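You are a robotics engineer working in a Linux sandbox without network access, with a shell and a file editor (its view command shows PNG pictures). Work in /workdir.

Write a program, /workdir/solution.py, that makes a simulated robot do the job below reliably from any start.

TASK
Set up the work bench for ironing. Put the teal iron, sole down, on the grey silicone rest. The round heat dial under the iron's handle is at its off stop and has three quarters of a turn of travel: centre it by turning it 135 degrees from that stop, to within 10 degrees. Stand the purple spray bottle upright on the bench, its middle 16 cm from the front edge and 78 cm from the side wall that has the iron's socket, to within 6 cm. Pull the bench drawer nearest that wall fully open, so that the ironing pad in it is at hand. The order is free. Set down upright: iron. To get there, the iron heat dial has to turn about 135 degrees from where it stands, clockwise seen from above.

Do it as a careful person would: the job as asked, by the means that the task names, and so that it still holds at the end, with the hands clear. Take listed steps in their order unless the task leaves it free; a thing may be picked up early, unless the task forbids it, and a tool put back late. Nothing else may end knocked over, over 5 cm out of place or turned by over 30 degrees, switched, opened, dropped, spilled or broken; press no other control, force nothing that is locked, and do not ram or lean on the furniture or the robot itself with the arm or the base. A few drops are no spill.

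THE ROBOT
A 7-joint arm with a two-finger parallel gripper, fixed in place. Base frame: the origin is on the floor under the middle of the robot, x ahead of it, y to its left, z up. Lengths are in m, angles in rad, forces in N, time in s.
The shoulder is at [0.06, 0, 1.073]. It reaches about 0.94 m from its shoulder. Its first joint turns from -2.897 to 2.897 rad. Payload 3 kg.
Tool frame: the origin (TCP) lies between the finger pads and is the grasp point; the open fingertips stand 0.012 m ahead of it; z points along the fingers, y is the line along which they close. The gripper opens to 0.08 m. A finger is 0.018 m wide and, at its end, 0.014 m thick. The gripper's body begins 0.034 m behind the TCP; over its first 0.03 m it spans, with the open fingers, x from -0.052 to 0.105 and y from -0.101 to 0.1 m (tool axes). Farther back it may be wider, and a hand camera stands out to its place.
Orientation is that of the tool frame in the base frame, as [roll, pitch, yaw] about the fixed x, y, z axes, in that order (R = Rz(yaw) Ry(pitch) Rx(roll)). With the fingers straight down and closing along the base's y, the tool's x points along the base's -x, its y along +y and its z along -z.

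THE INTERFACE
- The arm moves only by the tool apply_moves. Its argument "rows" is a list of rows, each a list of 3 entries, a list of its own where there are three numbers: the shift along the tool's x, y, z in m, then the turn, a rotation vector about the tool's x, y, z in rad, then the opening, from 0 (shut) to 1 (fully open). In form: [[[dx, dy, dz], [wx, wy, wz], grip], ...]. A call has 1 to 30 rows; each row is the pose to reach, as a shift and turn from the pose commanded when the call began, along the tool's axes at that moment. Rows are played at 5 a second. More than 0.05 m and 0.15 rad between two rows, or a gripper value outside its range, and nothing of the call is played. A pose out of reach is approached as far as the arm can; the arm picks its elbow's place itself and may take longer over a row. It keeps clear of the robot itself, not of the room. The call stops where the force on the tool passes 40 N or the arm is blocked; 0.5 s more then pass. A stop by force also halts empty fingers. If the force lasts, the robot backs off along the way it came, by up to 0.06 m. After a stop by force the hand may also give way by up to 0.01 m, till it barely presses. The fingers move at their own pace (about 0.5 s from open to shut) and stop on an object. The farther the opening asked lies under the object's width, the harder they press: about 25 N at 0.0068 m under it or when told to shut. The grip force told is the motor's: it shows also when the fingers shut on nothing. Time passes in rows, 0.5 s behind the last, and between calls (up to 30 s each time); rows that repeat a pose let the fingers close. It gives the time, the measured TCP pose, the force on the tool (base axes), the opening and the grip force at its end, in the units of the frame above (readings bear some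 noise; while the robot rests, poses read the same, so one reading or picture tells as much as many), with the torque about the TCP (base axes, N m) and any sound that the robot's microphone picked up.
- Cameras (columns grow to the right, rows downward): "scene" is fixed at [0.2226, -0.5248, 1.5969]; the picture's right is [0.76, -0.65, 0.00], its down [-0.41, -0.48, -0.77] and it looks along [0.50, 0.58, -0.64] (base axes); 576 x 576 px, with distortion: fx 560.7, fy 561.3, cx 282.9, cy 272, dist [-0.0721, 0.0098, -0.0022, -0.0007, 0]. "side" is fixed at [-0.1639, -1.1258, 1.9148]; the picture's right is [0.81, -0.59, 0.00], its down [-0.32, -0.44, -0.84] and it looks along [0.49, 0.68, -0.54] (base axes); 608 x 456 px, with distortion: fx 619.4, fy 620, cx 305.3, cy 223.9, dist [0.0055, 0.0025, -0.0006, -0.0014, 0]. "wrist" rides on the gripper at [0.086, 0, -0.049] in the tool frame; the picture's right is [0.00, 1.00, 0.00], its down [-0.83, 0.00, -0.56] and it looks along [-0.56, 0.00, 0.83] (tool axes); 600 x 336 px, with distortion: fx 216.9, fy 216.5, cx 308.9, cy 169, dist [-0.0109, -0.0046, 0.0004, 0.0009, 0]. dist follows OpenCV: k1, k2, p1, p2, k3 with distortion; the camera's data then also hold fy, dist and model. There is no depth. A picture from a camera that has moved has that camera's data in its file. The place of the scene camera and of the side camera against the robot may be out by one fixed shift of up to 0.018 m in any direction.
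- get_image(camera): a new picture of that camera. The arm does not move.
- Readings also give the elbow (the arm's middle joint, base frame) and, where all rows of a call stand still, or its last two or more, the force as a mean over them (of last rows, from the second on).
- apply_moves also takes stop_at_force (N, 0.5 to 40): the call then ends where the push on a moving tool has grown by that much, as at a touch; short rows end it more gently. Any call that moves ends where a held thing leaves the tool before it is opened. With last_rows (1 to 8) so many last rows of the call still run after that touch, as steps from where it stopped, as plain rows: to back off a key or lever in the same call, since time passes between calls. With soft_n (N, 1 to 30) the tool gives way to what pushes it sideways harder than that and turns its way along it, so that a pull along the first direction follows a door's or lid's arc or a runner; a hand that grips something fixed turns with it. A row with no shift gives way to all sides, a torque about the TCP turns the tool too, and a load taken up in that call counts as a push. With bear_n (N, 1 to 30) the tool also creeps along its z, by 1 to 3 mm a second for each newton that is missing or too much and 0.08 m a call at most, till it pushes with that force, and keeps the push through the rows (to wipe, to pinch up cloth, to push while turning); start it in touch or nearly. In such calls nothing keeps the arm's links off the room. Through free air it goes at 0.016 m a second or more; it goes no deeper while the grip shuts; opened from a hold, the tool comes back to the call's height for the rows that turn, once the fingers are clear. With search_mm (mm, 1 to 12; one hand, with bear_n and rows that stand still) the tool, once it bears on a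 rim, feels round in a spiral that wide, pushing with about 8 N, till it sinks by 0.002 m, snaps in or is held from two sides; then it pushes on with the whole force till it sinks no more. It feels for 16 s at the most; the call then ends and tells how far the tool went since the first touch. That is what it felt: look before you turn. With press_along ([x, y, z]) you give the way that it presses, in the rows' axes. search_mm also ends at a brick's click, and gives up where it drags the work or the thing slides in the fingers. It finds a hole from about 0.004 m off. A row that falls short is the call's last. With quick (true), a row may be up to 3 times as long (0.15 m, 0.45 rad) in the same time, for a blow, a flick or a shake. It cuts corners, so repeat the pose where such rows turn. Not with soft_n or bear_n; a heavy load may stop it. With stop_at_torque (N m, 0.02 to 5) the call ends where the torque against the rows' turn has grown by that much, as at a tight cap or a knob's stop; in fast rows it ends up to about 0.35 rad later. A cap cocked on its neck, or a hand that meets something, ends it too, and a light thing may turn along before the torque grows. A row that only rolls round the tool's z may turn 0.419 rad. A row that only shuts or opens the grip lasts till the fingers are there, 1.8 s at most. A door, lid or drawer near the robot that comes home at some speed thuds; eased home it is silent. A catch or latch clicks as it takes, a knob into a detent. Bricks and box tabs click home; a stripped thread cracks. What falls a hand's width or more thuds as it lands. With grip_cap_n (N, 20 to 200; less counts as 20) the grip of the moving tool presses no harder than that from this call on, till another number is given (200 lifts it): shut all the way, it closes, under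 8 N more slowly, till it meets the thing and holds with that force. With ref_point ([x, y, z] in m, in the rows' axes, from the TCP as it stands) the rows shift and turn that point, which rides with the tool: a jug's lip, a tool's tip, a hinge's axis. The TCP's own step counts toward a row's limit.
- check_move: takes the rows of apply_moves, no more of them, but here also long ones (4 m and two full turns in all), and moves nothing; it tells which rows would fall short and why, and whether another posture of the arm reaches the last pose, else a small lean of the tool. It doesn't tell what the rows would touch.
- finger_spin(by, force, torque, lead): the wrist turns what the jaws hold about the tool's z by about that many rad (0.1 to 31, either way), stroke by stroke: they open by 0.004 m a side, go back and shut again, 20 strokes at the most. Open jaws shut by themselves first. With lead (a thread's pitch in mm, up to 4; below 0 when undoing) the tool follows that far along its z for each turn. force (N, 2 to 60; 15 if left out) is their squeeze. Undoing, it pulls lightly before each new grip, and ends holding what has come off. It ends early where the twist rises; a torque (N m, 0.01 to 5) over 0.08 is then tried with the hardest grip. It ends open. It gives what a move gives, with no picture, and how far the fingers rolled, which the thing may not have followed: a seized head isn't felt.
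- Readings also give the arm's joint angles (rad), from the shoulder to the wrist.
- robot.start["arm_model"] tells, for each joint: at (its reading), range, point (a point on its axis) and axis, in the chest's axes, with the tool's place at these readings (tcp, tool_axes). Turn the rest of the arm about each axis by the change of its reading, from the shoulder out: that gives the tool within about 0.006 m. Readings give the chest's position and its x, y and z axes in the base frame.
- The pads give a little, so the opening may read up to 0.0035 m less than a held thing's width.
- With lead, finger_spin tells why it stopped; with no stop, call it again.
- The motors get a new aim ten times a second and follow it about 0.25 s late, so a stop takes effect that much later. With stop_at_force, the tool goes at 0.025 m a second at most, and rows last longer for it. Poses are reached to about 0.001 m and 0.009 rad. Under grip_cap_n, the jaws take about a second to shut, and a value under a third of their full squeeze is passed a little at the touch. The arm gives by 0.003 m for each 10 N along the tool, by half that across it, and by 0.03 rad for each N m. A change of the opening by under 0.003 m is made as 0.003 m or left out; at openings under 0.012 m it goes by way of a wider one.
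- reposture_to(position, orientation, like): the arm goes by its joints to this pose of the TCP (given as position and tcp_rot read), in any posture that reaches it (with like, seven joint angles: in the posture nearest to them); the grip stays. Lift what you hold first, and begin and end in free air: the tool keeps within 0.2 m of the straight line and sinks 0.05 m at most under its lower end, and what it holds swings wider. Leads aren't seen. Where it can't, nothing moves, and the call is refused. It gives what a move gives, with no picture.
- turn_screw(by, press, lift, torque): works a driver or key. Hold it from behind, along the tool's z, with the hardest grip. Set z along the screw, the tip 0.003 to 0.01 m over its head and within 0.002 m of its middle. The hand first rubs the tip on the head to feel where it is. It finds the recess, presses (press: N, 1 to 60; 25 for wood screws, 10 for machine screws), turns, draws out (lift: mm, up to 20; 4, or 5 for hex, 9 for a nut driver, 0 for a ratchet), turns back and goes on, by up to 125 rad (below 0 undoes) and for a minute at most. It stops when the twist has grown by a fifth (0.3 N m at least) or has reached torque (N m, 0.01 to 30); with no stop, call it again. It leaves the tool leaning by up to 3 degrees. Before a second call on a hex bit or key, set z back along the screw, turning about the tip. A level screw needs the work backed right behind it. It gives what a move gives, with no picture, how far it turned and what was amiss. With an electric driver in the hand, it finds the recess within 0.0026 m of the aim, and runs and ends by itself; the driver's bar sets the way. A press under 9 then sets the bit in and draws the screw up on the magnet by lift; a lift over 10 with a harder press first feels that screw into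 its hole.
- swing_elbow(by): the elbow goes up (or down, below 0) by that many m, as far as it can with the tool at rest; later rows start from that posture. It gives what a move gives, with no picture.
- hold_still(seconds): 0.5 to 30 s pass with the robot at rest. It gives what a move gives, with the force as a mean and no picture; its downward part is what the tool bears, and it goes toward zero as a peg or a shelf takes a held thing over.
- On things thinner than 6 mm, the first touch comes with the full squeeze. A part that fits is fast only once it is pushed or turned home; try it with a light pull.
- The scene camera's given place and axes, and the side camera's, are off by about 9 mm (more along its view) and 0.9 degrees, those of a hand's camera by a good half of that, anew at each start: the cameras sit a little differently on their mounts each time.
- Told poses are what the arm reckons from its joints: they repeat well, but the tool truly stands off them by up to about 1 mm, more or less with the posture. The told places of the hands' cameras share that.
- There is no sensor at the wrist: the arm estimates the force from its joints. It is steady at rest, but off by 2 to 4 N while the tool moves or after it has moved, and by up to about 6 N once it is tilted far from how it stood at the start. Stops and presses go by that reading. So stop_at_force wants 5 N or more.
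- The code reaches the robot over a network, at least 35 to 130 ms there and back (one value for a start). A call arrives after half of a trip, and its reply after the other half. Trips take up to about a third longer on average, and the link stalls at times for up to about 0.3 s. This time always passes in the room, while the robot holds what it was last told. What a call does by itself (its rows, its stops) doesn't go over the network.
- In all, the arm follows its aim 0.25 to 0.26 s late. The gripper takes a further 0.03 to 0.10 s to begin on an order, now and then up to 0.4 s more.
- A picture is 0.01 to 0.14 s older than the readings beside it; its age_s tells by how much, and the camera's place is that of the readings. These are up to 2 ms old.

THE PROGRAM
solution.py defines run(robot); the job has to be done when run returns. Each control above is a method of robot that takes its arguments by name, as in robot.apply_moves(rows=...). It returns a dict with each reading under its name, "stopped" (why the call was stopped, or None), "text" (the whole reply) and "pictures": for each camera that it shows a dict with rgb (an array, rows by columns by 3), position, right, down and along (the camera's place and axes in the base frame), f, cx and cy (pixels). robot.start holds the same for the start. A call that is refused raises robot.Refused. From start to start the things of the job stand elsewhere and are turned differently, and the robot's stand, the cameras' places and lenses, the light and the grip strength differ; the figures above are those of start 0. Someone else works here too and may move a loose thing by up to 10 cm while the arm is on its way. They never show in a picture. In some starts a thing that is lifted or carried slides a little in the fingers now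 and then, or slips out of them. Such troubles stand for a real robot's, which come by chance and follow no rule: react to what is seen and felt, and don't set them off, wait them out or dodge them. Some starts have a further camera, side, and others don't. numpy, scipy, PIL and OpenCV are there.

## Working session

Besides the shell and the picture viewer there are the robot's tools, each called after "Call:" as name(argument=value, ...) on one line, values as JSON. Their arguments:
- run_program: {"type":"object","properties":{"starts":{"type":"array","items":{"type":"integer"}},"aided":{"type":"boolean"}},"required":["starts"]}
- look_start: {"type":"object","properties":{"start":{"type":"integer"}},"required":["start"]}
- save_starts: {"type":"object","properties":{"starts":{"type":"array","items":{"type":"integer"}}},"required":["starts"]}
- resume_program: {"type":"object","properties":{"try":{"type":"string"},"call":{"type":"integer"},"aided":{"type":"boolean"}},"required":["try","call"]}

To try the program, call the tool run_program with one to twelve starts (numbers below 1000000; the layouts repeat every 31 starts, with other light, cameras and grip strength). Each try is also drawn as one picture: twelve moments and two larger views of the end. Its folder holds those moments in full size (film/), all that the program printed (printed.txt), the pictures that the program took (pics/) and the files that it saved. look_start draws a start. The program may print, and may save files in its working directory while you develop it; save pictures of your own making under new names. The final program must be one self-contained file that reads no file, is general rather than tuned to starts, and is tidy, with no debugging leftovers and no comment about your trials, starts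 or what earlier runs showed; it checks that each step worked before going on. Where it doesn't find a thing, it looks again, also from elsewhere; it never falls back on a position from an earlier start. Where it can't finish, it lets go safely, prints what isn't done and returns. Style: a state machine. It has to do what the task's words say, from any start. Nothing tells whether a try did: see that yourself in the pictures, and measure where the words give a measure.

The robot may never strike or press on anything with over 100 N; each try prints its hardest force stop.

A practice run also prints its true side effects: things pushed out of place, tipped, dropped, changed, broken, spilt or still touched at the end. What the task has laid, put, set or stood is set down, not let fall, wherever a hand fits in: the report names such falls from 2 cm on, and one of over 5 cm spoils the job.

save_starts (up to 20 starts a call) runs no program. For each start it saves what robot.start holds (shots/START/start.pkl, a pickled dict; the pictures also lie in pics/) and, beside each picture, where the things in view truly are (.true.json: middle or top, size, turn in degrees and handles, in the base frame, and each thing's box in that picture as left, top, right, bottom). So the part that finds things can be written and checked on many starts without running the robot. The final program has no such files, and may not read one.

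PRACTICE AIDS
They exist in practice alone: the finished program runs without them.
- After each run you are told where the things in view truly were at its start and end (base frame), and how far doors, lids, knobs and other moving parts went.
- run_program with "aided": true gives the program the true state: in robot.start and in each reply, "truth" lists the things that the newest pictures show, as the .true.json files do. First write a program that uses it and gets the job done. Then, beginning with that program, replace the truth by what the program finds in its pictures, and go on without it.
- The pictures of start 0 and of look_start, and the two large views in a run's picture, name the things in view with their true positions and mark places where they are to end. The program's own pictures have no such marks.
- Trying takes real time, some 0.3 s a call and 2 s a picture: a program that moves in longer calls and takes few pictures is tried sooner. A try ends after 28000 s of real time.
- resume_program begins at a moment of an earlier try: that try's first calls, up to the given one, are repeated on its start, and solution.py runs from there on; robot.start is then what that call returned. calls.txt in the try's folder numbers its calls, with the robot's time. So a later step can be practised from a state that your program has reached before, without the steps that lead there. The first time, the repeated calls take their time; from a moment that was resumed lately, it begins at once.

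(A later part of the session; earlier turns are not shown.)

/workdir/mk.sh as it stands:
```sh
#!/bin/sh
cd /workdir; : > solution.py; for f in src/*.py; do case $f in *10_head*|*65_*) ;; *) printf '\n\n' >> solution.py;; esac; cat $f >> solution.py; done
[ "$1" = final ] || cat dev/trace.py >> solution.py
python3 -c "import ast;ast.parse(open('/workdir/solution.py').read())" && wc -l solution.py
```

Call:
run_program(starts=[218,221,223,226,231,233,235,237,239,240,243,246])

```text
start 218: the program ran to its end; ended at 242 s after 135 calls; force stops 0; side effects: none; picture: runs/020_start218/film.png
truly, at the start (base frame, m): iron middle [0.7, 0.48, 0.836], turned 90.0 degrees; silicone iron rest middle [0.7, 0.25, 0.766], turned 90.0 degrees; iron heat dial middle [0.7, 0.495, 0.839], turned to 0.0 degrees (shut 0.0, open 270.0); small spray bottle middle [0.661, -0.002, 0.872], turned -46.0 degrees; work bench top [0.88, -0.12, 0.76], turned 90.0 degrees; left bench drawer middle [0.612, 0.333, 0.632], slid to 0.0 (shut 0.0, open 0.33); bench light switch rocker middle [0.48, 0.645, 1.243], turned to 7.0 degrees (shut -7.0, open 7.0); door handle middle [0.093, 0.682, 1.0], turned to -0.0 degrees (shut 0.0, open 40.0); iron cord middle [0.601, 0.609, 0.946]
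truly, at the end (base frame, m): iron middle [0.697, 0.247, 0.842], turned 0.0 degrees; silicone iron rest middle [0.7, 0.25, 0.766], turned 90.0 degrees; iron heat dial middle [0.712, 0.247, 0.845], turned to 132.4 degrees (shut 0.0, open 270.0); small spray bottle middle [0.568, -0.115, 0.872], turned -49.0 degrees; work bench top [0.88, -0.12, 0.76], turned 90.0 degrees; left bench drawer middle [0.328, 0.333, 0.632], slid to 0.2848 (shut 0.0, open 0.33); bench light switch rocker middle [0.48, 0.645, 1.243], turned to 7.0 degrees (shut -7.0, open 7.0); iron cord middle [0.76, 0.494, 0.923]; iron plug middle [0.73, 0.648, 1.3], turned 0.0 degrees
truly, parts that move: iron heat dial turns from 0 (shut) to 270 (open) degrees: 0 at the start, 0 to 132.4 on the way, 132.4 at the end; left bench drawer slides from 0 (shut) to 330 (open) mm: 0 at the start, 0 to 284.9 on the way, 284.8 at the end; bench light switch rocker turns from -7 (shut) to 7 (open) degrees: 7 at the start, 7 to 7 on the way, 7 at the end; door handle turns from 0 (shut) to 40 (open) degrees: -0 at the start, -0 to -0 on the way, -0 at the end; small spray bottle trigger turns from 0 (shut) to 20 (open) degrees: -0 at the start, -0 to -0 on the way, -0 at the end; middle bench drawer slides from 0 (shut) to 330 (open) mm: 0 at the start, 0 to 0 on the way, 0 at the end; room door turns from 0 (shut) to 90 (open) degrees: 0 at the start, 0 to 0 on the way, 0 at the end
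Not done: the drawer fully open (it stands 28 of 33 cm out, where its front meets the stand of the robot).

start 221: the program ran to its end; ended at 228 s after 129 calls; force stops 1, the hardest at 40 N; side effects: none; picture: runs/020_start221/film.png
truly, at the start (base frame, m): iron middle [0.806, -0.086, 0.836], turned 14.0 degrees; silicone iron rest middle [0.601, -0.247, 0.766], turned 45.0 degrees; iron heat dial middle [0.82, -0.082, 0.839], turned to 0.0 degrees (shut 0.0, open 270.0); small spray bottle middle [0.41, -0.327, 0.872], turned -160.0 degrees; work bench top [0.467, -0.636, 0.76], turned 45.0 degrees; left bench drawer middle [0.598, -0.127, 0.632], slid to 0.0 (shut 0.0, open 0.33); small spray bottle trigger middle [0.439, -0.317, 0.94], turned to -0.0 degrees (shut 0.0, open 20.0)
truly, at the end (base frame, m): iron middle [0.6, -0.249, 0.841], turned -45.0 degrees; silicone iron rest middle [0.601, -0.247, 0.766], turned 45.0 degrees; iron heat dial middle [0.61, -0.26, 0.845], turned to 132.6 degrees (shut 0.0, open 270.0); small spray bottle middle [0.274, -0.419, 0.873], turned -163.0 degrees; work bench top [0.467, -0.636, 0.76], turned 45.0 degrees; left bench drawer middle [0.437, 0.035, 0.632], slid to 0.228 (shut 0.0, open 0.33); bench light switch rocker middle [0.724, 0.187, 1.243], turned to 7.0 degrees (shut -7.0, open 7.0); iron cord middle [0.797, -0.1, 0.926]; iron plug middle [0.904, 0.013, 1.3], turned -45.0 degrees
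truly, parts that move: iron heat dial turns from 0 (shut) to 270 (open) degrees: 0 at the start, 0 to 132.6 on the way, 132.6 at the end; left bench drawer slides from 0 (shut) to 330 (open) mm: 0 at the start, 0 to 228 on the way, 228 at the end; small spray bottle trigger turns from 0 (shut) to 20 (open) degrees: -0 at the start, -0 to -0 on the way, -0 at the end; bench light switch rocker turns from -7 (shut) to 7 (open) degrees: 7 at the start, 7 to 7 on the way, 7 at the end; middle bench drawer slides from 0 (shut) to 330 (open) mm: 0 at the start, 0 to 0 on the way, 0 at the end; door handle turns from 0 (shut) to 40 (open) degrees: -0 at the start, -0 to -0 on the way, -0 at the end
Not done: the drawer fully open (it stands 23 of 33 cm out, where its front meets the stand of the robot).

start 223: the program ran to its end; ended at 206 s after 115 calls; force stops 0; side effects: none; picture: runs/020_start223/film.png
truly, at the start (base frame, m): iron middle [0.632, 0.5, 0.836], turned -159.0 degrees; silicone iron rest middle [0.6, 0.25, 0.766], turned 90.0 degrees; iron heat dial middle [0.618, 0.495, 0.839], turned to 0.0 degrees (shut 0.0, open 270.0); small spray bottle middle [0.517, -0.017, 0.872], turned 23.0 degrees; work bench top [0.78, -0.12, 0.76], turned 90.0 degrees; small spray bottle trigger middle [0.489, -0.029, 0.94], turned to -0.0 degrees (shut 0.0, open 20.0)
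truly, at the end (base frame, m): iron middle [0.599, 0.245, 0.841], turned 180.0 degrees; silicone iron rest middle [0.6, 0.25, 0.766], turned 90.0 degrees; iron heat dial middle [0.584, 0.245, 0.845], turned to 137.8 degrees (shut 0.0, open 270.0); small spray bottle middle [0.472, -0.131, 0.872], turned 19.0 degrees; work bench top [0.78, -0.12, 0.76], turned 90.0 degrees; left bench drawer middle [0.328, 0.333, 0.632], slid to 0.1848 (shut 0.0, open 0.33); iron cord middle [0.54, 0.489, 0.926]; bench light switch rocker middle [0.38, 0.645, 1.243], turned to 7.0 degrees (shut -7.0, open 7.0); iron plug middle [0.63, 0.648, 1.3], turned 0.0 degrees
truly, parts that move: iron heat dial turns from 0 (shut) to 270 (open) degrees: 0 at the start, 0 to 137.8 on the way, 137.8 at the end; small spray bottle trigger turns from 0 (shut) to 20 (open) degrees: -0 at the start, -0 to -0 on the way, -0 at the end; left bench drawer slides from 0 (shut) to 330 (open) mm: 0 at the start, 0 to 184.9 on the way, 184.8 at the end; bench light switch rocker turns from -7 (shut) to 7 (open) degrees: 7 at the start, 7 to 7 on the way, 7 at the end; door handle turns from 0 (shut) to 40 (open) degrees: -0 at the start, -0 to -0 on the way, -0 at the end
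Not done: the drawer fully open (it stands 19 of 33 cm out, where its front meets the stand of the robot).

start 226: the program ran to its end; ended at 214 s after 120 calls; force stops 0; side effects: none; picture: runs/020_start226/film.png
truly, at the start (base frame, m): iron middle [0.631, 0.599, 0.836], turned -178.0 degrees; silicone iron rest middle [0.607, 0.303, 0.766], turned -90.0 degrees; iron heat dial middle [0.616, 0.599, 0.839], turned to 0.0 degrees (shut 0.0, open 270.0); small spray bottle middle [0.509, 0.143, 0.872], turned -179.0 degrees; work bench top [0.78, -0.02, 0.76], turned 90.0 degrees; left bench drawer middle [0.512, 0.434, 0.632], slid to 0.0 (shut 0.0, open 0.33); small spray bottle trigger middle [0.54, 0.144, 0.94], turned to -0.0 degrees (shut 0.0, open 20.0)
truly, at the end (base frame, m): iron middle [0.604, 0.301, 0.841], turned 179.0 degrees; silicone iron rest middle [0.607, 0.304, 0.766], turned -90.0 degrees; iron heat dial middle [0.589, 0.301, 0.845], turned to 136.2 degrees (shut 0.0, open 270.0); small spray bottle middle [0.49, -0.016, 0.872], turned 179.0 degrees; work bench top [0.78, -0.02, 0.76], turned 90.0 degrees; left bench drawer middle [0.328, 0.433, 0.632], slid to 0.1846 (shut 0.0, open 0.33); iron cord middle [0.488, 0.559, 0.948]; bench light switch rocker middle [0.38, 0.745, 1.243], turned to 7.0 degrees (shut -7.0, open 7.0); iron plug middle [0.63, 0.748, 1.3], turned 0.0 degrees
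truly, parts that move: iron heat dial turns from 0 (shut) to 270 (open) degrees: 0 at the start, 0 to 136.2 on the way, 136.2 at the end; left bench drawer slides from 0 (shut) to 330 (open) mm: 0 at the start, 0 to 184.7 on the way, 184.6 at the end; small spray bottle trigger turns from 0 (shut) to 20 (open) degrees: -0 at the start, -0 to -0 on the way, -0 at the end; bench light switch rocker turns from -7 (shut) to 7 (open) degrees: 7 at the start, 7 to 7 on the way, 7 at the end; middle bench drawer slides from 0 (shut) to 330 (open) mm: 0 at the start, 0 to 0 on the way, 0 at the end; door handle turns from 0 (shut) to 40 (open) degrees: -0 at the start, -0 to -0 on the way, -0 at the end
Not done: the drawer fully open (it stands 19 of 33 cm out, where its front meets the stand of the robot).

start 231: the program ran to its end; ended at 218 s after 119 calls; force stops 0; side effects: none; picture: runs/020_start231/film.png
truly, at the start (base frame, m): iron middle [0.754, -0.052, 0.836], turned -59.0 degrees; silicone iron rest middle [0.601, -0.177, 0.766], turned 45.0 degrees; iron heat dial middle [0.762, -0.065, 0.839], turned to 0.0 degrees (shut 0.0, open 270.0); small spray bottle middle [0.431, -0.267, 0.872], turned 50.0 degrees; work bench top [0.467, -0.566, 0.76], turned 45.0 degrees; small spray bottle trigger middle [0.412, -0.29, 0.94], turned to -0.0 degrees (shut 0.0, open 20.0); bench light switch rocker middle [0.724, 0.258, 1.243], turned to 7.0 degrees (shut -7.0, open 7.0); iron plug middle [0.904, 0.083, 1.3], turned -45.0 degrees; iron cord middle [0.918, -0.037, 0.918]
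truly, at the end (base frame, m): iron middle [0.599, -0.178, 0.841], turned -45.0 degrees; silicone iron rest middle [0.601, -0.177, 0.766], turned 45.0 degrees; iron heat dial middle [0.61, -0.188, 0.845], turned to 131.7 degrees (shut 0.0, open 270.0); small spray bottle middle [0.244, -0.358, 0.872], turned 47.0 degrees; work bench top [0.467, -0.566, 0.76], turned 45.0 degrees; left bench drawer middle [0.437, 0.105, 0.632], slid to 0.2282 (shut 0.0, open 0.33); bench light switch rocker middle [0.724, 0.258, 1.243], turned to 7.0 degrees (shut -7.0, open 7.0); iron plug middle [0.904, 0.083, 1.3], turned -45.0 degrees; iron cord middle [0.846, -0.091, 0.927]
truly, parts that move: iron heat dial turns from 0 (shut) to 270 (open) degrees: 0 at the start, 0 to 131.7 on the way, 131.7 at the end; small spray bottle trigger turns from 0 (shut) to 20 (open) degrees: -0 at the start, -0 to -0 on the way, -0 at the end; bench light switch rocker turns from -7 (shut) to 7 (open) degrees: 7 at the start, 7 to 7 on the way, 7 at the end; left bench drawer slides from 0 (shut) to 330 (open) mm: 0 at the start, 0 to 228.5 on the way, 228.2 at the end; door handle turns from 0 (shut) to 40 (open) degrees: -0 at the start, -0 to -0 on the way, -0 at the end
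Not done: the drawer fully open (it stands 23 of 33 cm out, where its front meets the stand of the robot).

start 233: the program ran to its end; ended at 291 s after 173 calls; force stops 1, the hardest at 43 N; side effects: none; picture: runs/020_start233/film.png
truly, at the start (base frame, m): iron middle [0.814, -0.318, 0.836], turned -157.0 degrees; silicone iron rest middle [0.601, -0.46, 0.766], turned 45.0 degrees; iron heat dial middle [0.801, -0.324, 0.839], turned to 0.0 degrees (shut 0.0, open 270.0); small spray bottle middle [0.461, -0.547, 0.872], turned -59.0 degrees; work bench top [0.467, -0.849, 0.76], turned 45.0 degrees; left bench drawer middle [0.598, -0.339, 0.632], slid to 0.0 (shut 0.0, open 0.33); small spray bottle trigger middle [0.445, -0.521, 0.94], turned to -0.0 degrees (shut 0.0, open 20.0)
truly, at the end (base frame, m): iron middle [0.597, -0.461, 0.841], turned 134.0 degrees; silicone iron rest middle [0.601, -0.459, 0.766], turned 45.0 degrees; iron heat dial middle [0.587, -0.451, 0.845], turned to 136.8 degrees (shut 0.0, open 270.0); small spray bottle middle [0.252, -0.629, 0.872], turned -62.0 degrees; work bench top [0.467, -0.849, 0.76], turned 45.0 degrees; left bench drawer middle [0.393, -0.134, 0.632], slid to 0.2902 (shut 0.0, open 0.33); iron cord middle [0.733, -0.238, 0.923]; bench light switch rocker middle [0.724, -0.025, 1.243], turned to 7.0 degrees (shut -7.0, open 7.0)
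truly, parts that move: iron heat dial turns from 0 (shut) to 270 (open) degrees: 0 at the start, 0 to 136.8 on the way, 136.8 at the end; left bench drawer slides from 0 (shut) to 330 (open) mm: 0 at the start, 0 to 292 on the way, 290.2 at the end; small spray bottle trigger turns from 0 (shut) to 20 (open) degrees: -0 at the start, -0 to -0 on the way, -0 at the end; bench light switch rocker turns from -7 (shut) to 7 (open) degrees: 7 at the start, 7 to 7 on the way, 7 at the end; middle bench drawer slides from 0 (shut) to 330 (open) mm: 0 at the start, 0 to 0 on the way, 0 at the end; door handle turns from 0 (shut) to 40 (open) degrees: -0 at the start, -0 to -0 on the way, -0 at the end; room door turns from 0 (shut) to 90 (open) degrees: 0 at the start, 0 to 0 on the way, 0 at the end
drawer: the bar of the drawer is not to be seen
drawer: the bar of the drawer is not to be seen
Not done: the drawer fully open (it stands 29 of 33 cm out, where its front meets the stand of the robot).

start 235: the program ran to its end; ended at 225 s after 121 calls; force stops 0; side effects: none; picture: runs/020_start235/film.png
truly, at the start (base frame, m): iron middle [0.69, 0.599, 0.836], turned 92.0 degrees; silicone iron rest middle [0.7, 0.35, 0.766], turned 90.0 degrees; iron heat dial middle [0.689, 0.614, 0.839], turned to 0.0 degrees (shut 0.0, open 270.0); small spray bottle middle [0.632, 0.127, 0.872], turned 58.0 degrees; work bench top [0.88, -0.02, 0.76], turned 90.0 degrees; left bench drawer middle [0.612, 0.433, 0.632], slid to 0.0 (shut 0.0, open 0.33); door handle middle [0.093, 0.782, 1.0], turned to -0.0 degrees (shut 0.0, open 40.0)
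truly, at the end (base frame, m): iron middle [0.701, 0.349, 0.841], turned 1.0 degrees; silicone iron rest middle [0.7, 0.35, 0.766], turned 90.0 degrees; iron heat dial middle [0.715, 0.349, 0.845], turned to 132.8 degrees (shut 0.0, open 270.0); small spray bottle middle [0.578, -0.033, 0.872], turned 55.0 degrees; work bench top [0.88, -0.02, 0.76], turned 90.0 degrees; left bench drawer middle [0.328, 0.433, 0.632], slid to 0.2847 (shut 0.0, open 0.33); bench light switch rocker middle [0.48, 0.745, 1.243], turned to 7.0 degrees (shut -7.0, open 7.0); iron cord middle [0.751, 0.599, 0.922]; iron plug middle [0.73, 0.748, 1.3], turned 0.0 degrees
truly, parts that move: iron heat dial turns from 0 (shut) to 270 (open) degrees: 0 at the start, 0 to 132.8 on the way, 132.8 at the end; left bench drawer slides from 0 (shut) to 330 (open) mm: 0 at the start, 0 to 284.8 on the way, 284.7 at the end; door handle turns from 0 (shut) to 40 (open) degrees: -0 at the start, -0 to -0 on the way, -0 at the end; small spray bottle trigger turns from 0 (shut) to 20 (open) degrees: -0 at the start, -0 to -0 on the way, -0 at the end; bench light switch rocker turns from -7 (shut) to 7 (open) degrees: 7 at the start, 7 to 7 on the way, 7 at the end; middle bench drawer slides from 0 (shut) to 330 (open) mm: 0 at the start, 0 to 0 on the way, 0 at the end
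Not done: the drawer fully open (it stands 29 of 33 cm out, where its front meets the stand of the robot).

start 237: the program ran to its end; ended at 246 s after 133 calls; force stops 0; side effects: none; picture: runs/020_start237/film.png
truly, at the start (base frame, m): iron middle [0.663, 0.638, 0.836], turned -169.0 degrees; silicone iron rest middle [0.606, 0.312, 0.766], turned -77.0 degrees; iron heat dial middle [0.648, 0.635, 0.839], turned to 0.0 degrees (shut 0.0, open 270.0); small spray bottle middle [0.54, 0.091, 0.872], turned 66.0 degrees; work bench top [0.78, -0.02, 0.76], turned 90.0 degrees; small spray bottle trigger middle [0.528, 0.063, 0.94], turned to -0.0 degrees (shut 0.0, open 20.0)
truly, at the end (base frame, m): iron middle [0.603, 0.313, 0.842], turned -167.0 degrees; silicone iron rest middle [0.606, 0.312, 0.766], turned -77.0 degrees; iron heat dial middle [0.588, 0.309, 0.845], turned to 136.7 degrees (shut 0.0, open 270.0); small spray bottle middle [0.468, -0.028, 0.872], turned 63.0 degrees; work bench top [0.78, -0.02, 0.76], turned 90.0 degrees; left bench drawer middle [0.328, 0.433, 0.632], slid to 0.1848 (shut 0.0, open 0.33); iron cord middle [0.49, 0.538, 0.956]; bench light switch rocker middle [0.38, 0.745, 1.243], turned to 7.0 degrees (shut -7.0, open 7.0); iron plug middle [0.63, 0.748, 1.3], turned 0.0 degrees
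truly, parts that move: iron heat dial turns from 0 (shut) to 270 (open) degrees: 0 at the start, 0 to 136.7 on the way, 136.7 at the end; small spray bottle trigger turns from 0 (shut) to 20 (open) degrees: -0 at the start, -0 to -0 on the way, -0 at the end; left bench drawer slides from 0 (shut) to 330 (open) mm: 0 at the start, 0 to 184.9 on the way, 184.8 at the end; bench light switch rocker turns from -7 (shut) to 7 (open) degrees: 7 at the start, 7 to 7 on the way, 7 at the end; door handle turns from 0 (shut) to 40 (open) degrees: -0 at the start, -0 to -0 on the way, -0 at the end
Not done: the drawer fully open (it stands 19 of 33 cm out, where its front meets the stand of the robot).

start 239: the program ran to its end; ended at 210 s after 118 calls; force stops 0; side effects: none; picture: runs/020_start239/film.png
truly, at the start (base frame, m): iron middle [0.592, 0.591, 0.836], turned -72.0 degrees; silicone iron rest middle [0.632, 0.285, 0.766], turned -86.0 degrees; iron heat dial middle [0.597, 0.577, 0.839], turned to 0.0 degrees (shut 0.0, open 270.0); small spray bottle middle [0.497, 0.102, 0.872], turned -114.0 degrees; work bench top [0.78, -0.02, 0.76], turned 90.0 degrees; left bench drawer middle [0.512, 0.433, 0.632], slid to 0.0 (shut 0.0, open 0.33); small spray bottle trigger middle [0.51, 0.13, 0.94], turned to -0.0 degrees (shut 0.0, open 20.0); bench light switch rocker middle [0.38, 0.745, 1.243], turned to 7.0 degrees (shut -7.0, open 7.0)
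truly, at the end (base frame, m): iron middle [0.623, 0.285, 0.841], turned 5.0 degrees; silicone iron rest middle [0.632, 0.285, 0.766], turned -86.0 degrees; iron heat dial middle [0.638, 0.286, 0.845], turned to 134.7 degrees (shut 0.0, open 270.0); small spray bottle middle [0.481, -0.014, 0.872], turned -117.0 degrees; work bench top [0.78, -0.02, 0.76], turned 90.0 degrees; left bench drawer middle [0.328, 0.433, 0.632], slid to 0.1848 (shut 0.0, open 0.33); bench light switch rocker middle [0.38, 0.745, 1.243], turned to 7.0 degrees (shut -7.0, open 7.0); iron cord middle [0.711, 0.573, 0.927]
truly, parts that move: iron heat dial turns from 0 (shut) to 270 (open) degrees: 0 at the start, 0 to 134.7 on the way, 134.7 at the end; left bench drawer slides from 0 (shut) to 330 (open) mm: 0 at the start, 0 to 184.9 on the way, 184.8 at the end; small spray bottle trigger turns from 0 (shut) to 20 (open) degrees: -0 at the start, -0 to -0 on the way, -0 at the end; bench light switch rocker turns from -7 (shut) to 7 (open) degrees: 7 at the start, 7 to 7 on the way, 7 at the end; middle bench drawer slides from 0 (shut) to 330 (open) mm: 0 at the start, 0 to 0 on the way, 0 at the end; door handle turns from 0 (shut) to 40 (open) degrees: -0 at the start, -0 to -0 on the way, -0 at the end
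iron: the iron slipped or caught on the way
Not done: the drawer fully open (it stands 19 of 33 cm out, where its front meets the stand of the robot).

start 240: the program ran to its end; ended at 240 s after 133 calls; force stops 0; side effects: none; picture: runs/020_start240/film.png
truly, at the start (base frame, m): iron middle [0.614, 0.597, 0.836], turned 156.0 degrees; silicone iron rest middle [0.6, 0.35, 0.766], turned 90.0 degrees; iron heat dial middle [0.6, 0.603, 0.839], turned to 0.0 degrees (shut 0.0, open 270.0); small spray bottle middle [0.494, 0.121, 0.872], turned 132.0 degrees; work bench top [0.78, -0.02, 0.76], turned 90.0 degrees; left bench drawer middle [0.512, 0.434, 0.632], slid to 0.0 (shut 0.0, open 0.33); small spray bottle trigger middle [0.514, 0.098, 0.94], turned to -0.0 degrees (shut 0.0, open 20.0)
truly, at the end (base frame, m): iron middle [0.593, 0.342, 0.844], turned 178.0 degrees; silicone iron rest middle [0.6, 0.351, 0.766], turned 90.0 degrees; iron heat dial middle [0.578, 0.342, 0.847], turned to 137.6 degrees (shut 0.0, open 270.0); small spray bottle middle [0.49, -0.037, 0.872], turned 127.0 degrees; work bench top [0.78, -0.02, 0.76], turned 90.0 degrees; left bench drawer middle [0.328, 0.433, 0.632], slid to 0.1845 (shut 0.0, open 0.33); iron cord middle [0.464, 0.569, 0.962]; bench light switch rocker middle [0.38, 0.745, 1.243], turned to 7.0 degrees (shut -7.0, open 7.0); iron plug middle [0.63, 0.748, 1.3], turned 0.0 degrees
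truly, parts that move: iron heat dial turns from 0 (shut) to 270 (open) degrees: 0 at the start, 0 to 137.6 on the way, 137.6 at the end; left bench drawer slides from 0 (shut) to 330 (open) mm: 0 at the start, 0 to 184.5 on the way, 184.5 at the end; small spray bottle trigger turns from 0 (shut) to 20 (open) degrees: -0 at the start, -0 to -0 on the way, -0 at the end; bench light switch rocker turns from -7 (shut) to 7 (open) degrees: 7 at the start, 7 to 7 on the way, 7 at the end; middle bench drawer slides from 0 (shut) to 330 (open) mm: 0 at the start, 0 to 0 on the way, 0 at the end; door handle turns from 0 (shut) to 40 (open) degrees: -0 at the start, -0 to -0 on the way, -0 at the end
Not done: the drawer fully open (it stands 19 of 33 cm out, where its front meets the stand of the robot).

start 243: the program ran to its end; ended at 259 s after 147 calls; force stops 1, the hardest at 40 N; side effects: none; picture: runs/020_start243/film.png
truly, at the start (base frame, m): iron middle [0.696, 0.506, 0.836], turned -90.0 degrees; silicone iron rest middle [0.7, 0.25, 0.766], turned 90.0 degrees; iron heat dial middle [0.696, 0.491, 0.839], turned to 0.0 degrees (shut 0.0, open 270.0); small spray bottle middle [0.671, -0.016, 0.872], turned 111.0 degrees; work bench top [0.88, -0.12, 0.76], turned 90.0 degrees; left bench drawer middle [0.612, 0.333, 0.632], slid to 0.0 (shut 0.0, open 0.33); bench light switch rocker middle [0.48, 0.645, 1.243], turned to 7.0 degrees (shut -7.0, open 7.0); door handle middle [0.093, 0.682, 1.0], turned to -0.0 degrees (shut 0.0, open 40.0)
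truly, at the end (base frame, m): iron middle [0.706, 0.252, 0.841], turned -178.0 degrees; silicone iron rest middle [0.7, 0.25, 0.766], turned 90.0 degrees; iron heat dial middle [0.691, 0.252, 0.845], turned to 134.1 degrees (shut 0.0, open 270.0); small spray bottle middle [0.586, -0.127, 0.872], turned 110.0 degrees; work bench top [0.88, -0.12, 0.76], turned 90.0 degrees; left bench drawer middle [0.328, 0.333, 0.632], slid to 0.2847 (shut 0.0, open 0.33); iron cord middle [0.685, 0.388, 0.981]; bench light switch rocker middle [0.48, 0.645, 1.243], turned to 7.0 degrees (shut -7.0, open 7.0); iron plug middle [0.73, 0.648, 1.3], turned 0.0 degrees
truly, parts that move: iron heat dial turns from 0 (shut) to 270 (open) degrees: 0 at the start, 0 to 134.1 on the way, 134.1 at the end; left bench drawer slides from 0 (shut) to 330 (open) mm: 0 at the start, 0 to 284.8 on the way, 284.7 at the end; bench light switch rocker turns from -7 (shut) to 7 (open) degrees: 7 at the start, 7 to 7 on the way, 7 at the end; door handle turns from 0 (shut) to 40 (open) degrees: -0 at the start, -0 to -0 on the way, -0 at the end; small spray bottle trigger turns from 0 (shut) to 20 (open) degrees: -0 at the start, -0 to -0 on the way, -0 at the end; middle bench drawer slides from 0 (shut) to 330 (open) mm: 0 at the start, 0 to 0 on the way, 0 at the end; room door turns from 0 (shut) to 90 (open) degrees: 0 at the start, 0 to 0 on the way, 0 at the end
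iron: the fingers did not close on the iron as they should
iron: the iron slipped or caught on the way
Not done: the drawer fully open (it stands 28 of 33 cm out, where its front meets the stand of the robot).

start 246: the program ran to its end; ended at 269 s after 155 calls; force stops 0; side effects: none; picture: runs/020_start246/film.png
truly, at the start (base frame, m): iron middle [0.645, 0.568, 0.836], turned -8.0 degrees; silicone iron rest middle [0.6, 0.25, 0.766], turned 90.0 degrees; iron heat dial middle [0.66, 0.566, 0.839], turned to 0.0 degrees (shut 0.0, open 270.0); small spray bottle middle [0.563, 0.089, 0.872], turned -172.0 degrees; work bench top [0.78, -0.12, 0.76], turned 90.0 degrees; left bench drawer middle [0.512, 0.333, 0.632], slid to 0.0 (shut 0.0, open 0.33); small spray bottle trigger middle [0.594, 0.093, 0.94], turned to -0.0 degrees (shut 0.0, open 20.0)
truly, at the end (base frame, m): iron middle [0.597, 0.252, 0.841], turned -1.0 degrees; silicone iron rest middle [0.6, 0.25, 0.766], turned 90.0 degrees; iron heat dial middle [0.612, 0.252, 0.845], turned to 137.1 degrees (shut 0.0, open 270.0); small spray bottle middle [0.488, -0.128, 0.872], turned -173.0 degrees; work bench top [0.78, -0.12, 0.76], turned 90.0 degrees; left bench drawer middle [0.328, 0.333, 0.632], slid to 0.1848 (shut 0.0, open 0.33); bench light switch rocker middle [0.38, 0.645, 1.243], turned to 7.0 degrees (shut -7.0, open 7.0); iron cord middle [0.692, 0.466, 0.938]; iron plug middle [0.63, 0.648, 1.3], turned 0.0 degrees
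truly, parts that move: iron heat dial turns from 0 (shut) to 270 (open) degrees: 0 at the start, 0 to 141.3 on the way, 137.1 at the end; left bench drawer slides from 0 (shut) to 330 (open) mm: 0 at the start, 0 to 184.9 on the way, 184.8 at the end; small spray bottle trigger turns from 0 (shut) to 20 (open) degrees: -0 at the start, -0 to -0 on the way, -0 at the end; bench light switch rocker turns from -7 (shut) to 7 (open) degrees: 7 at the start, 7 to 7 on the way, 7 at the end; middle bench drawer slides from 0 (shut) to 330 (open) mm: 0 at the start, 0 to 0 on the way, 0 at the end; door handle turns from 0 (shut) to 40 (open) degrees: -0 at the start, -0 to -0 on the way, -0 at the end
dial: the fingertips met something before the dial
Not done: the drawer fully open (it stands 19 of 33 cm out, where its front meets the stand of the robot).
```

```bash
cd /workdir; ls runs/020_start221; head -c 900 runs/020_start221/calls.txt; echo; for s in 221 233 243; do echo "== $s"; grep -n -i "stop" runs/020_start$s/calls.txt | cut -c1-220 | head -30; done
```

```text
calls.txt
film
film.png
pics
printed.txt
solution.py
1 2.4 s reposture_to
2 2.5 s get_image
3 3.8 s reposture_to
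4 5.7 s reposture_to
5 5.8 s get_image
6 10.3 s reposture_to
7 12.4 s reposture_to
8 12.4 s get_image
9 14.2 s reposture_to
10 15.8 s reposture_to
11 15.9 s get_image
12 21.4 s reposture_to
13 21.5 s get_image
14 23.0 s apply_moves
15 26.6 s apply_moves
16 28.1 s apply_moves
17 29.3 s apply_moves
18 33.1 s apply_moves
19 34.3 s apply_moves
20 35.6 s apply_moves
21 37.1 s apply_moves
22 38.7 s apply_moves
23 40.0 s reposture_to
24 41.4 s reposture_to
25 42.7 s apply_moves
26 42.8 s get_image
27 45.0 s reposture_to
28 46.2 s reposture_to
29 46.3 s get_image
30 51.6 s reposture_to
31 53.0 s reposture_to
32 54.5 s reposture_to
33 54.6 s get_image
34 57.3 s reposture_to
35 59.1 s reposture_to
36 59.1 s get_image
37 64.5 s reposture_to
38 65.8 s reposture_to
39 67.2 s reposture_to
40 69.2 s reposture_to
41 69.3 s get_image
42 71.4 s r
== 221
== 233
== 243
```

View /workdir/runs/020_start240/film.png

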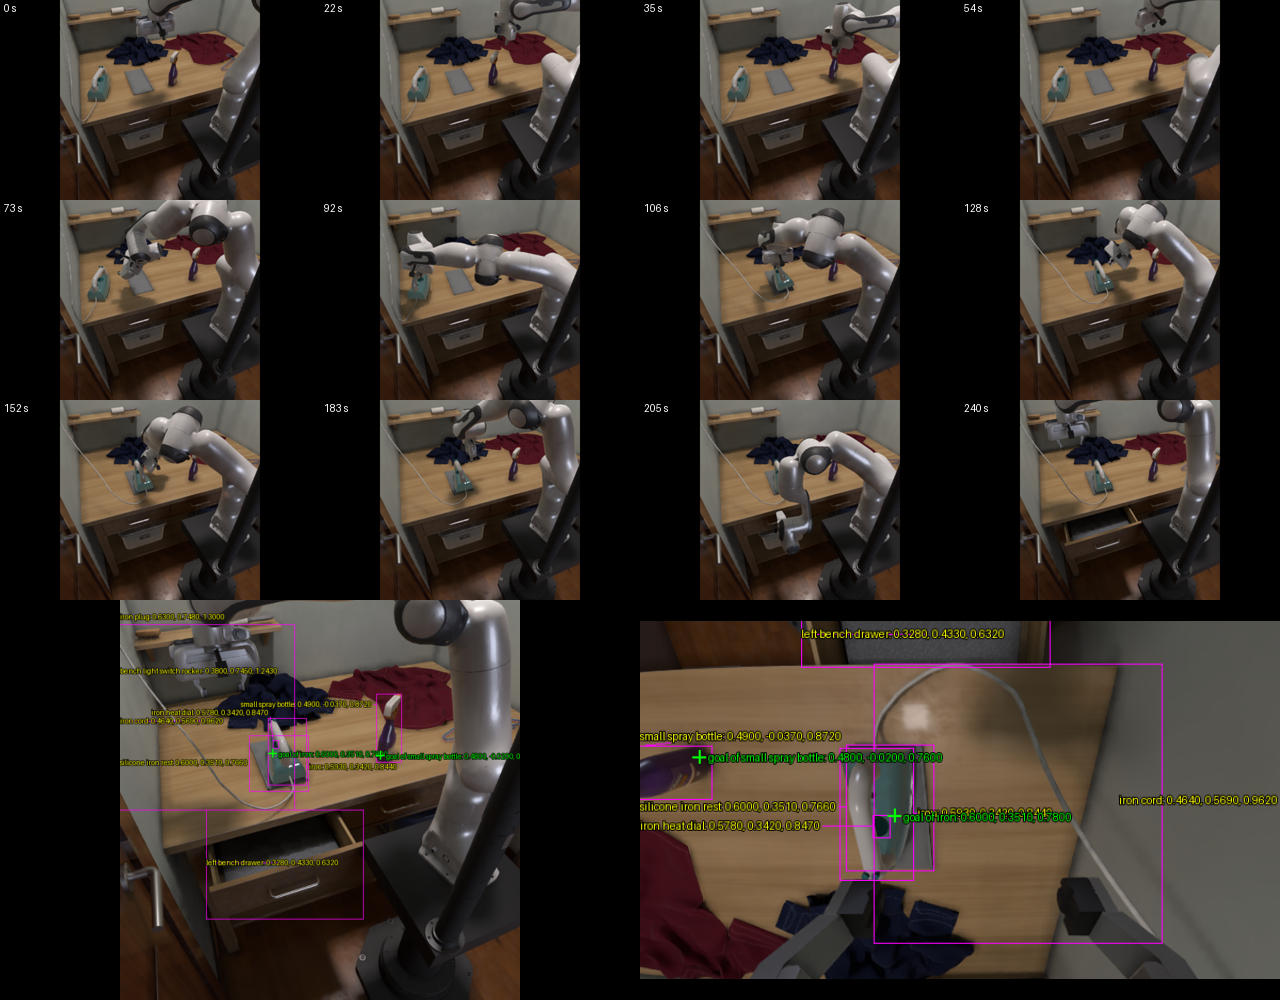

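```bash
cd /workdir; cp solution.py /tmp/final_v20.py; ./mk.sh
```

```text
1351 solution.py
```

Call:
run_program(starts=[221,233,243,246])

```text
start 221: the program ran to its end; ended at 230 s after 127 calls; force stops 0; side effects: none; picture: runs/021_start221/film.png
truly, at the start (base frame, m): iron middle [0.806, -0.086, 0.836], turned 14.0 degrees; silicone iron rest middle [0.601, -0.247, 0.766], turned 45.0 degrees; iron heat dial middle [0.82, -0.082, 0.839], turned to 0.0 degrees (shut 0.0, open 270.0); small spray bottle middle [0.41, -0.327, 0.872], turned -160.0 degrees; work bench top [0.467, -0.636, 0.76], turned 45.0 degrees; left bench drawer middle [0.598, -0.127, 0.632], slid to 0.0 (shut 0.0, open 0.33); small spray bottle trigger middle [0.439, -0.317, 0.94], turned to -0.0 degrees (shut 0.0, open 20.0)
truly, at the end (base frame, m): iron middle [0.596, -0.246, 0.841], turned -45.0 degrees; silicone iron rest middle [0.601, -0.247, 0.766], turned 45.0 degrees; iron heat dial middle [0.606, -0.257, 0.845], turned to 132.0 degrees (shut 0.0, open 270.0); small spray bottle middle [0.263, -0.43, 0.872], turned -167.0 degrees; work bench top [0.467, -0.636, 0.76], turned 45.0 degrees; left bench drawer middle [0.437, 0.035, 0.632], slid to 0.2281 (shut 0.0, open 0.33); bench light switch rocker middle [0.724, 0.187, 1.243], turned to 7.0 degrees (shut -7.0, open 7.0); iron cord middle [0.794, -0.098, 0.927]; iron plug middle [0.904, 0.013, 1.3], turned -45.0 degrees
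truly, parts that move: iron heat dial turns from 0 (shut) to 270 (open) degrees: 0 at the start, 0 to 132 on the way, 132 at the end; left bench drawer slides from 0 (shut) to 330 (open) mm: 0 at the start, 0 to 228.3 on the way, 228.1 at the end; small spray bottle trigger turns from 0 (shut) to 20 (open) degrees: -0 at the start, -0 to -0 on the way, -0 at the end; bench light switch rocker turns from -7 (shut) to 7 (open) degrees: 7 at the start, 7 to 7 on the way, 7 at the end; middle bench drawer slides from 0 (shut) to 330 (open) mm: 0 at the start, 0 to 0 on the way, 0 at the end; door handle turns from 0 (shut) to 40 (open) degrees: -0 at the start, -0 to -0 on the way, -0 at the end
Not done: the drawer fully open (it stands 23 of 33 cm out, where its front meets the stand of the robot).
[1, 1, 2, 2, 3, 2, 1]

start 233: the program ran to its end; ended at 326 s after 190 calls; force stops 0; side effects: none; picture: runs/021_start233/film.png
truly, at the start (base frame, m): iron middle [0.814, -0.318, 0.836], turned -157.0 degrees; silicone iron rest middle [0.601, -0.46, 0.766], turned 45.0 degrees; iron heat dial middle [0.801, -0.324, 0.839], turned to 0.0 degrees (shut 0.0, open 270.0); small spray bottle middle [0.461, -0.547, 0.872], turned -59.0 degrees; work bench top [0.467, -0.849, 0.76], turned 45.0 degrees; left bench drawer middle [0.598, -0.339, 0.632], slid to 0.0 (shut 0.0, open 0.33); small spray bottle trigger middle [0.445, -0.521, 0.94], turned to -0.0 degrees (shut 0.0, open 20.0)
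truly, at the end (base frame, m): iron middle [0.601, -0.46, 0.841], turned 135.0 degrees; silicone iron rest middle [0.601, -0.459, 0.766], turned 45.0 degrees; iron heat dial middle [0.591, -0.45, 0.845], turned to 133.7 degrees (shut 0.0, open 270.0); small spray bottle middle [0.25, -0.628, 0.872], turned -65.0 degrees; work bench top [0.467, -0.849, 0.76], turned 45.0 degrees; left bench drawer middle [0.392, -0.133, 0.632], slid to 0.2912 (shut 0.0, open 0.33); iron cord middle [0.733, -0.237, 0.923]; bench light switch rocker middle [0.724, -0.025, 1.243], turned to 7.0 degrees (shut -7.0, open 7.0)
truly, parts that move: iron heat dial turns from 0 (shut) to 270 (open) degrees: 0 at the start, 0 to 133.7 on the way, 133.7 at the end; left bench drawer slides from 0 (shut) to 330 (open) mm: 0 at the start, 0 to 292.1 on the way, 291.2 at the end; small spray bottle trigger turns from 0 (shut) to 20 (open) degrees: -0 at the start, -0 to -0 on the way, -0 at the end; bench light switch rocker turns from -7 (shut) to 7 (open) degrees: 7 at the start, 7 to 7 on the way, 7 at the end; middle bench drawer slides from 0 (shut) to 330 (open) mm: 0 at the start, 0 to 0 on the way, 0 at the end; door handle turns from 0 (shut) to 40 (open) degrees: -0 at the start, -0 to -0 on the way, -0 at the end; room door turns from 0 (shut) to 90 (open) degrees: 0 at the start, 0 to 0 on the way, 0 at the end
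iron: the iron slipped or caught on the way
drawer: the bar of the drawer is not to be seen
drawer: the bar of the drawer is not to be seen
Not done: the drawer fully open (it stands 29 of 33 cm out, where its front meets the stand of the robot).
[1, 1, 2, 3, 2, 5, 1]

start 243: the program ran to its end; ended at 211 s after 117 calls; force stops 0; side effects: none; picture: runs/021_start243/film.png
truly, at the start (base frame, m): iron middle [0.696, 0.506, 0.836], turned -90.0 degrees; silicone iron rest middle [0.7, 0.25, 0.766], turned 90.0 degrees; iron heat dial middle [0.696, 0.491, 0.839], turned to 0.0 degrees (shut 0.0, open 270.0); small spray bottle middle [0.671, -0.016, 0.872], turned 111.0 degrees; work bench top [0.88, -0.12, 0.76], turned 90.0 degrees; left bench drawer middle [0.612, 0.333, 0.632], slid to 0.0 (shut 0.0, open 0.33); bench light switch rocker middle [0.48, 0.645, 1.243], turned to 7.0 degrees (shut -7.0, open 7.0); door handle middle [0.093, 0.682, 1.0], turned to -0.0 degrees (shut 0.0, open 40.0)
truly, at the end (base frame, m): iron middle [0.703, 0.254, 0.843], turned -179.0 degrees; silicone iron rest middle [0.7, 0.25, 0.766], turned 90.0 degrees; iron heat dial middle [0.688, 0.253, 0.847], turned to 132.9 degrees (shut 0.0, open 270.0); small spray bottle middle [0.587, -0.126, 0.872], turned 109.0 degrees; work bench top [0.88, -0.12, 0.76], turned 90.0 degrees; left bench drawer middle [0.328, 0.333, 0.632], slid to 0.2848 (shut 0.0, open 0.33); iron cord middle [0.692, 0.397, 0.981]; bench light switch rocker middle [0.48, 0.645, 1.243], turned to 7.0 degrees (shut -7.0, open 7.0); iron plug middle [0.73, 0.648, 1.3], turned 0.0 degrees
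truly, parts that move: iron heat dial turns from 0 (shut) to 270 (open) degrees: 0 at the start, 0 to 132.9 on the way, 132.9 at the end; left bench drawer slides from 0 (shut) to 330 (open) mm: 0 at the start, 0 to 284.8 on the way, 284.8 at the end; bench light switch rocker turns from -7 (shut) to 7 (open) degrees: 7 at the start, 7 to 7 on the way, 7 at the end; door handle turns from 0 (shut) to 40 (open) degrees: -0 at the start, -0 to -0 on the way, -0 at the end; small spray bottle trigger turns from 0 (shut) to 20 (open) degrees: -0 at the start, -0 to -0 on the way, -0 at the end; middle bench drawer slides from 0 (shut) to 330 (open) mm: 0 at the start, 0 to 0 on the way, 0 at the end; room door turns from 0 (shut) to 90 (open) degrees: 0 at the start, 0 to 0 on the way, 0 at the end
Not done: the drawer fully open (it stands 28 of 33 cm out, where its front meets the stand of the robot).
[1, 1, 2, 2, 2, 2, 1]

start 246: the program ran to its end; ended at 229 s after 131 calls; force stops 0; side effects: none; picture: runs/021_start246/film.png
truly, at the start (base frame, m): iron middle [0.645, 0.568, 0.836], turned -8.0 degrees; silicone iron rest middle [0.6, 0.25, 0.766], turned 90.0 degrees; iron heat dial middle [0.66, 0.566, 0.839], turned to 0.0 degrees (shut 0.0, open 270.0); small spray bottle middle [0.563, 0.089, 0.872], turned -172.0 degrees; work bench top [0.78, -0.12, 0.76], turned 90.0 degrees; left bench drawer middle [0.512, 0.333, 0.632], slid to 0.0 (shut 0.0, open 0.33); small spray bottle trigger middle [0.594, 0.093, 0.94], turned to -0.0 degrees (shut 0.0, open 20.0)
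truly, at the end (base frame, m): iron middle [0.596, 0.251, 0.842], turned -2.0 degrees; silicone iron rest middle [0.6, 0.25, 0.766], turned 90.0 degrees; iron heat dial middle [0.611, 0.251, 0.845], turned to 133.5 degrees (shut 0.0, open 270.0); small spray bottle middle [0.486, -0.128, 0.872], turned -177.0 degrees; work bench top [0.78, -0.12, 0.76], turned 90.0 degrees; left bench drawer middle [0.328, 0.333, 0.632], slid to 0.1847 (shut 0.0, open 0.33); bench light switch rocker middle [0.38, 0.645, 1.243], turned to 7.0 degrees (shut -7.0, open 7.0); iron cord middle [0.692, 0.465, 0.939]; iron plug middle [0.63, 0.648, 1.3], turned 0.0 degrees
truly, parts that move: iron heat dial turns from 0 (shut) to 270 (open) degrees: 0 at the start, 0 to 133.5 on the way, 133.5 at the end; left bench drawer slides from 0 (shut) to 330 (open) mm: 0 at the start, 0 to 185 on the way, 184.7 at the end; small spray bottle trigger turns from 0 (shut) to 20 (open) degrees: -0 at the start, -0 to -0 on the way, -0 at the end; bench light switch rocker turns from -7 (shut) to 7 (open) degrees: 7 at the start, 7 to 7 on the way, 7 at the end; middle bench drawer slides from 0 (shut) to 330 (open) mm: 0 at the start, 0 to 0 on the way, 0 at the end; door handle turns from 0 (shut) to 40 (open) degrees: -0 at the start, -0 to -0 on the way, -0 at the end
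Not done: the drawer fully open (it stands 19 of 33 cm out, where its front meets the stand of the robot).
[1, 1, 2, 2, 3, 2, 1]
```

```bash
cd /workdir; for s in 243 221 233; do echo "== $s"; awk '{printf "%s:%s%s ", $1, $2, substr($4,1,1)}' runs/020_start$s/calls.txt | cut -d' ' -f$( [ $s = 243 ] && echo 28-95 || echo 95-175); echo; done; sed -n '/== drawer 1/,$p' runs/021_start221/out.txt | grep -E "move|drawer" | cut -c1-170;  sed -n '/== drawer 1/,$p' runs/021_start233/out.txt | grep -E "move|drawer"| cut -c1-170; sed -n '/== iron 1/,/== dial/p' runs/021_start243/out.txt | cut -c1-170
```

```text
== 243
28:46.0g 29:51.2r 30:52.8r 31:52.8g 32:54.7r 33:57.3r 34:57.3g 35:62.9r 36:64.2r 37:65.6r 38:66.9r 39:66.9g 40:68.6r 41:68.6g 42:74.3r 43:75.8r 44:76.9r 45:78.0r 46:79.4r 47:79.4g 48:81.0a 49:84.5a 50:85.4a 51:86.8a 52:88.1a 53:91.3a 54:92.7r 55:94.1r 56:95.6r 57:96.7a 58:96.8g 59:98.3r 60:99.7r 61:101.2r 62:101.2g 63:105.8r 64:107.3r 65:108.8r 66:110.4r 67:110.4g 68:111.9r 69:113.2r 70:113.2g 71:118.4r 72:119.8r 73:121.4r 74:122.8r 75:122.8g 76:124.3a 77:127.8a 78:129.2a 79:130.7a 80:137.3a 81:139.1a 82:143.1a 83:145.3a 84:146.6a 85:149.6a 86:150.8r 87:152.0r 88:153.2a 89:153.2g 90:154.9r 91:156.3r 92:157.7r 93:157.8g 94:162.0r 95:163.2r

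== 221
95:163.4a 96:164.6a 97:166.0r 98:167.2r 99:168.7a 100:168.8g 101:173.4r 102:174.9r 103:176.6r 104:177.8r 105:177.9g 106:179.9a 107:181.3r 108:182.6r 109:183.9r 110:186.7a 111:188.0a 112:193.8a 113:200.4a 114:206.6a 115:208.4a 116:211.2a 117:212.8r 118:214.3r 119:215.9r 120:217.4a 121:217.5g 122:220.6r 123:222.6r 124:224.0r 125:225.2r 126:225.3g 127:226.7r 128:227.8r 129:227.8g 

== 233
95:161.6r 96:163.0r 97:164.4r 98:165.8r 99:165.9g 100:168.3r 101:169.7r 102:171.0r 103:172.3r 104:172.3g 105:175.4a 106:177.5r 107:178.8r 108:180.1r 109:181.3r 110:182.6r 111:183.8r 112:184.9r 113:186.2r 114:186.2g 115:188.6a 116:190.8r 117:192.2r 118:193.7r 119:195.0r 120:196.3r 121:197.7r 122:200.2a 123:202.3a 124:209.4a 125:212.4a 126:215.1a 127:217.3r 128:218.6r 129:219.9r 130:221.1r 131:222.4r 132:223.6r 133:225.0r 134:226.2r 135:227.6a 136:227.6g 137:229.7a 138:231.7r 139:232.8r 140:233.9r 141:235.0r 142:236.2r 143:237.3r 144:238.4r 145:239.6r 146:242.7a 147:247.8a 148:254.7a 149:255.4a 150:257.0a 151:260.1r 152:261.4r 153:262.8r 154:264.2r 155:265.5r 156:267.2r 157:268.9r 158:270.4r 159:271.8r 160:273.1r 161:274.7a 162:274.7g 163:279.4r 164:280.9r 165:282.1r 166:283.3r 167:284.8r 168:286.3r 169:287.6r 170:289.0r 171:289.1g 172:290.6r 173:290.6g 

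 168.3 == drawer 1
 178.8   drawer 0.0010000000000000286
 189.7   move {'step': 0.004, 'stop_at_force': 10} (-0.008 -0.303 -0.105 76.8) F [3.3, 1.6, 2.0] w 0.035  
 196.8   move {'step': 0.02, 'stop_at_force': np.float64(30.0)} (-0.136 -0.302 -0.104 74.7) F [13.5, 1.5, 4.8] w 0.0099  
 209.5   move {'step': 0.002, 'stop_at_force': np.float64(22.282487447370105)} (-0.237 -0.301 -0.104 71.7) F [7.4, 2.6, 2.0] w 0.0099 stopped in row 28: the force on the 
 213.7   move {'step': 0.02} (-0.274 -0.291 0.055 71.3) F [4.3, 1.3, 2.7] w 0.0349  
 213.7 == drawer 2
 219.7   drawer 0.22800000000000023
 230.2 end {'orient': 1, 'survey': 1, 'bottle': 2, 'iron': 2, 'dial': 3, 'drawer': 2, 'review': 1} {'drawer': 'it stands 23 of 33 cm out, where its front meets the stand 
 194.5 == drawer 1
 203.6   drawer None
 203.6   RECOVER the bar of the drawer is not to be seen | time: 203.6 position: [0.2782, -0.2816, 0.8065] tcp_rot: [2.656, -1.052, 1.044] contact_force: [1.5, 1.4, -3.2]
 206.7   move {'step': 0.005, 'stop_at_force': 12} (-0.070 -0.504 0.106 105.1) F [0.4, 0.9, -4.4] w 0.08  
 206.7 == drawer 2
 213.0   drawer None
 213.0   RECOVER the bar of the drawer is not to be seen | time: 213.0 position: [0.441, -0.1069, 0.94] tcp_rot: [-3.021, 0.037, 2.075] contact_force: [0.9, -1.0, -1.4] f
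 213.0 == drawer 3
 220.7   drawer -0.003999999999999976
 239.9   move {'step': 0.004, 'stop_at_force': 10} (-0.003 -0.322 -0.106 69.3) F [-0.4, 1.6, -4.1] w 0.0348  
 248.5   move {'step': 0.02, 'stop_at_force': np.float64(30.0)} (-0.164 -0.322 -0.106 64.0) F [7.6, -3.0, -8.5] w 0.0099  
 253.1   move {'step': 0.02} (-0.202 -0.304 0.054 63.6) F [0.1, 0.8, -2.6] w 0.0348  
 253.1 == drawer 4
 264.6   drawer 0.15100000000000016
 276.0   move {'step': 0.004, 'stop_at_force': 8} (-0.075 -0.236 -0.046 -172.7) F [0.3, 1.5, -0.3] w 0.0  
 281.1   move {'step': 0.02, 'stop_at_force': np.float64(30.0)} (-0.186 -0.236 -0.045 -173.1) F [5.5, -6.1, -0.2] w 0.0  
 287.8   move {'step': 0.002, 'stop_at_force': np.float64(20.790765504125766)} (-0.239 -0.236 -0.045 -173.3) F [3.7, -3.6, 1.1] w 0.0 stopped in row 30: the force on the 
 288.6   move {} (-0.227 -0.235 -0.047 -172.7) F [0.4, -2.0, 0.6] w 0.0  
 290.1   move {'step': 0.02} (-0.227 -0.236 0.033 -172.7) F [-0.7, -0.7, -2.4] w 0.0  
 290.1 == drawer 5
 311.2   drawer 0.29000000000000026
 326.4 end {'orient': 1, 'survey': 1, 'bottle': 2, 'iron': 3, 'dial': 2, 'drawer': 5, 'review': 1} {'drawer': 'it stands 29 of 33 cm out, where its front meets the stand 
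  46.5 == iron 1
  53.3   pic 8
  58.6   pic 9
  58.6   seen iron (0.273 -0.156 0.000 91.5) 69 bottle (0.160 -0.785 0.000 -70.7) 9 rest (0.278 -0.413 0.000 -0.3) 176
  66.3   pic 10
  70.4   pic 11
  70.4   seen iron (0.275 -0.157 0.000 90.6) 93 rest (0.277 -0.415 0.000 0.5) 24
  70.4   plan [-0.584  0.649 -0.106  0.043 -0.028  0.005  0.278]
  70.4   route 4 direct 2.9 len 2.9 [ 0.475  0.389 -0.054  1.963  1.62   0.721  0.986] [ 0.57   0.933  0.187  0.965 -0.267  1.205 -0.815]
  80.0   pic 12
  80.0   agree 0.60
  80.0   agree 0.52
  80.0   agree 0.89
  80.0   agree 0.56
  81.6   grip 0.07 0.0696
  84.9   move {'step': 0.005, 'stop_at_force': 8} (0.275 -0.185 0.123 -89.6) F [0.0, -0.3, 0.5] w 0.0696  
  87.2   grip 0 0.0294
  89.5   move {'step': 0.008} (0.275 -0.185 0.158 -89.7) F [1.3, -0.4, -11.6] w 0.0279  
  97.8   move {'step': 0.012, 'twist': 0.06} (0.251 -0.414 0.161 179.7) F [1.4, 0.3, -12.9] w 0.0273  
 102.3   move {'step': 0.002, 'stop_at_force': 9} (0.250 -0.413 0.126 179.9) F [-2.2, 0.3, -7.8] w 0.0266  
 104.1   grip 0.07 0.0696
 105.4   move {'step': 0.02} (0.253 -0.406 0.193 179.5) F [0.5, -0.6, -3.2] w 0.0699  
 105.4 == iron 2
 108.6   grip 0.08 0.08
 108.6   pic 13
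 112.2   pic 14
 112.2   seen iron (0.281 -0.411 0.006 -1.2) 74 bottle (0.160 -0.785 0.000 -69.2) 17 rest (0.278 -0.413 0.000 -0.2) 80
 112.2 == dial 1
```

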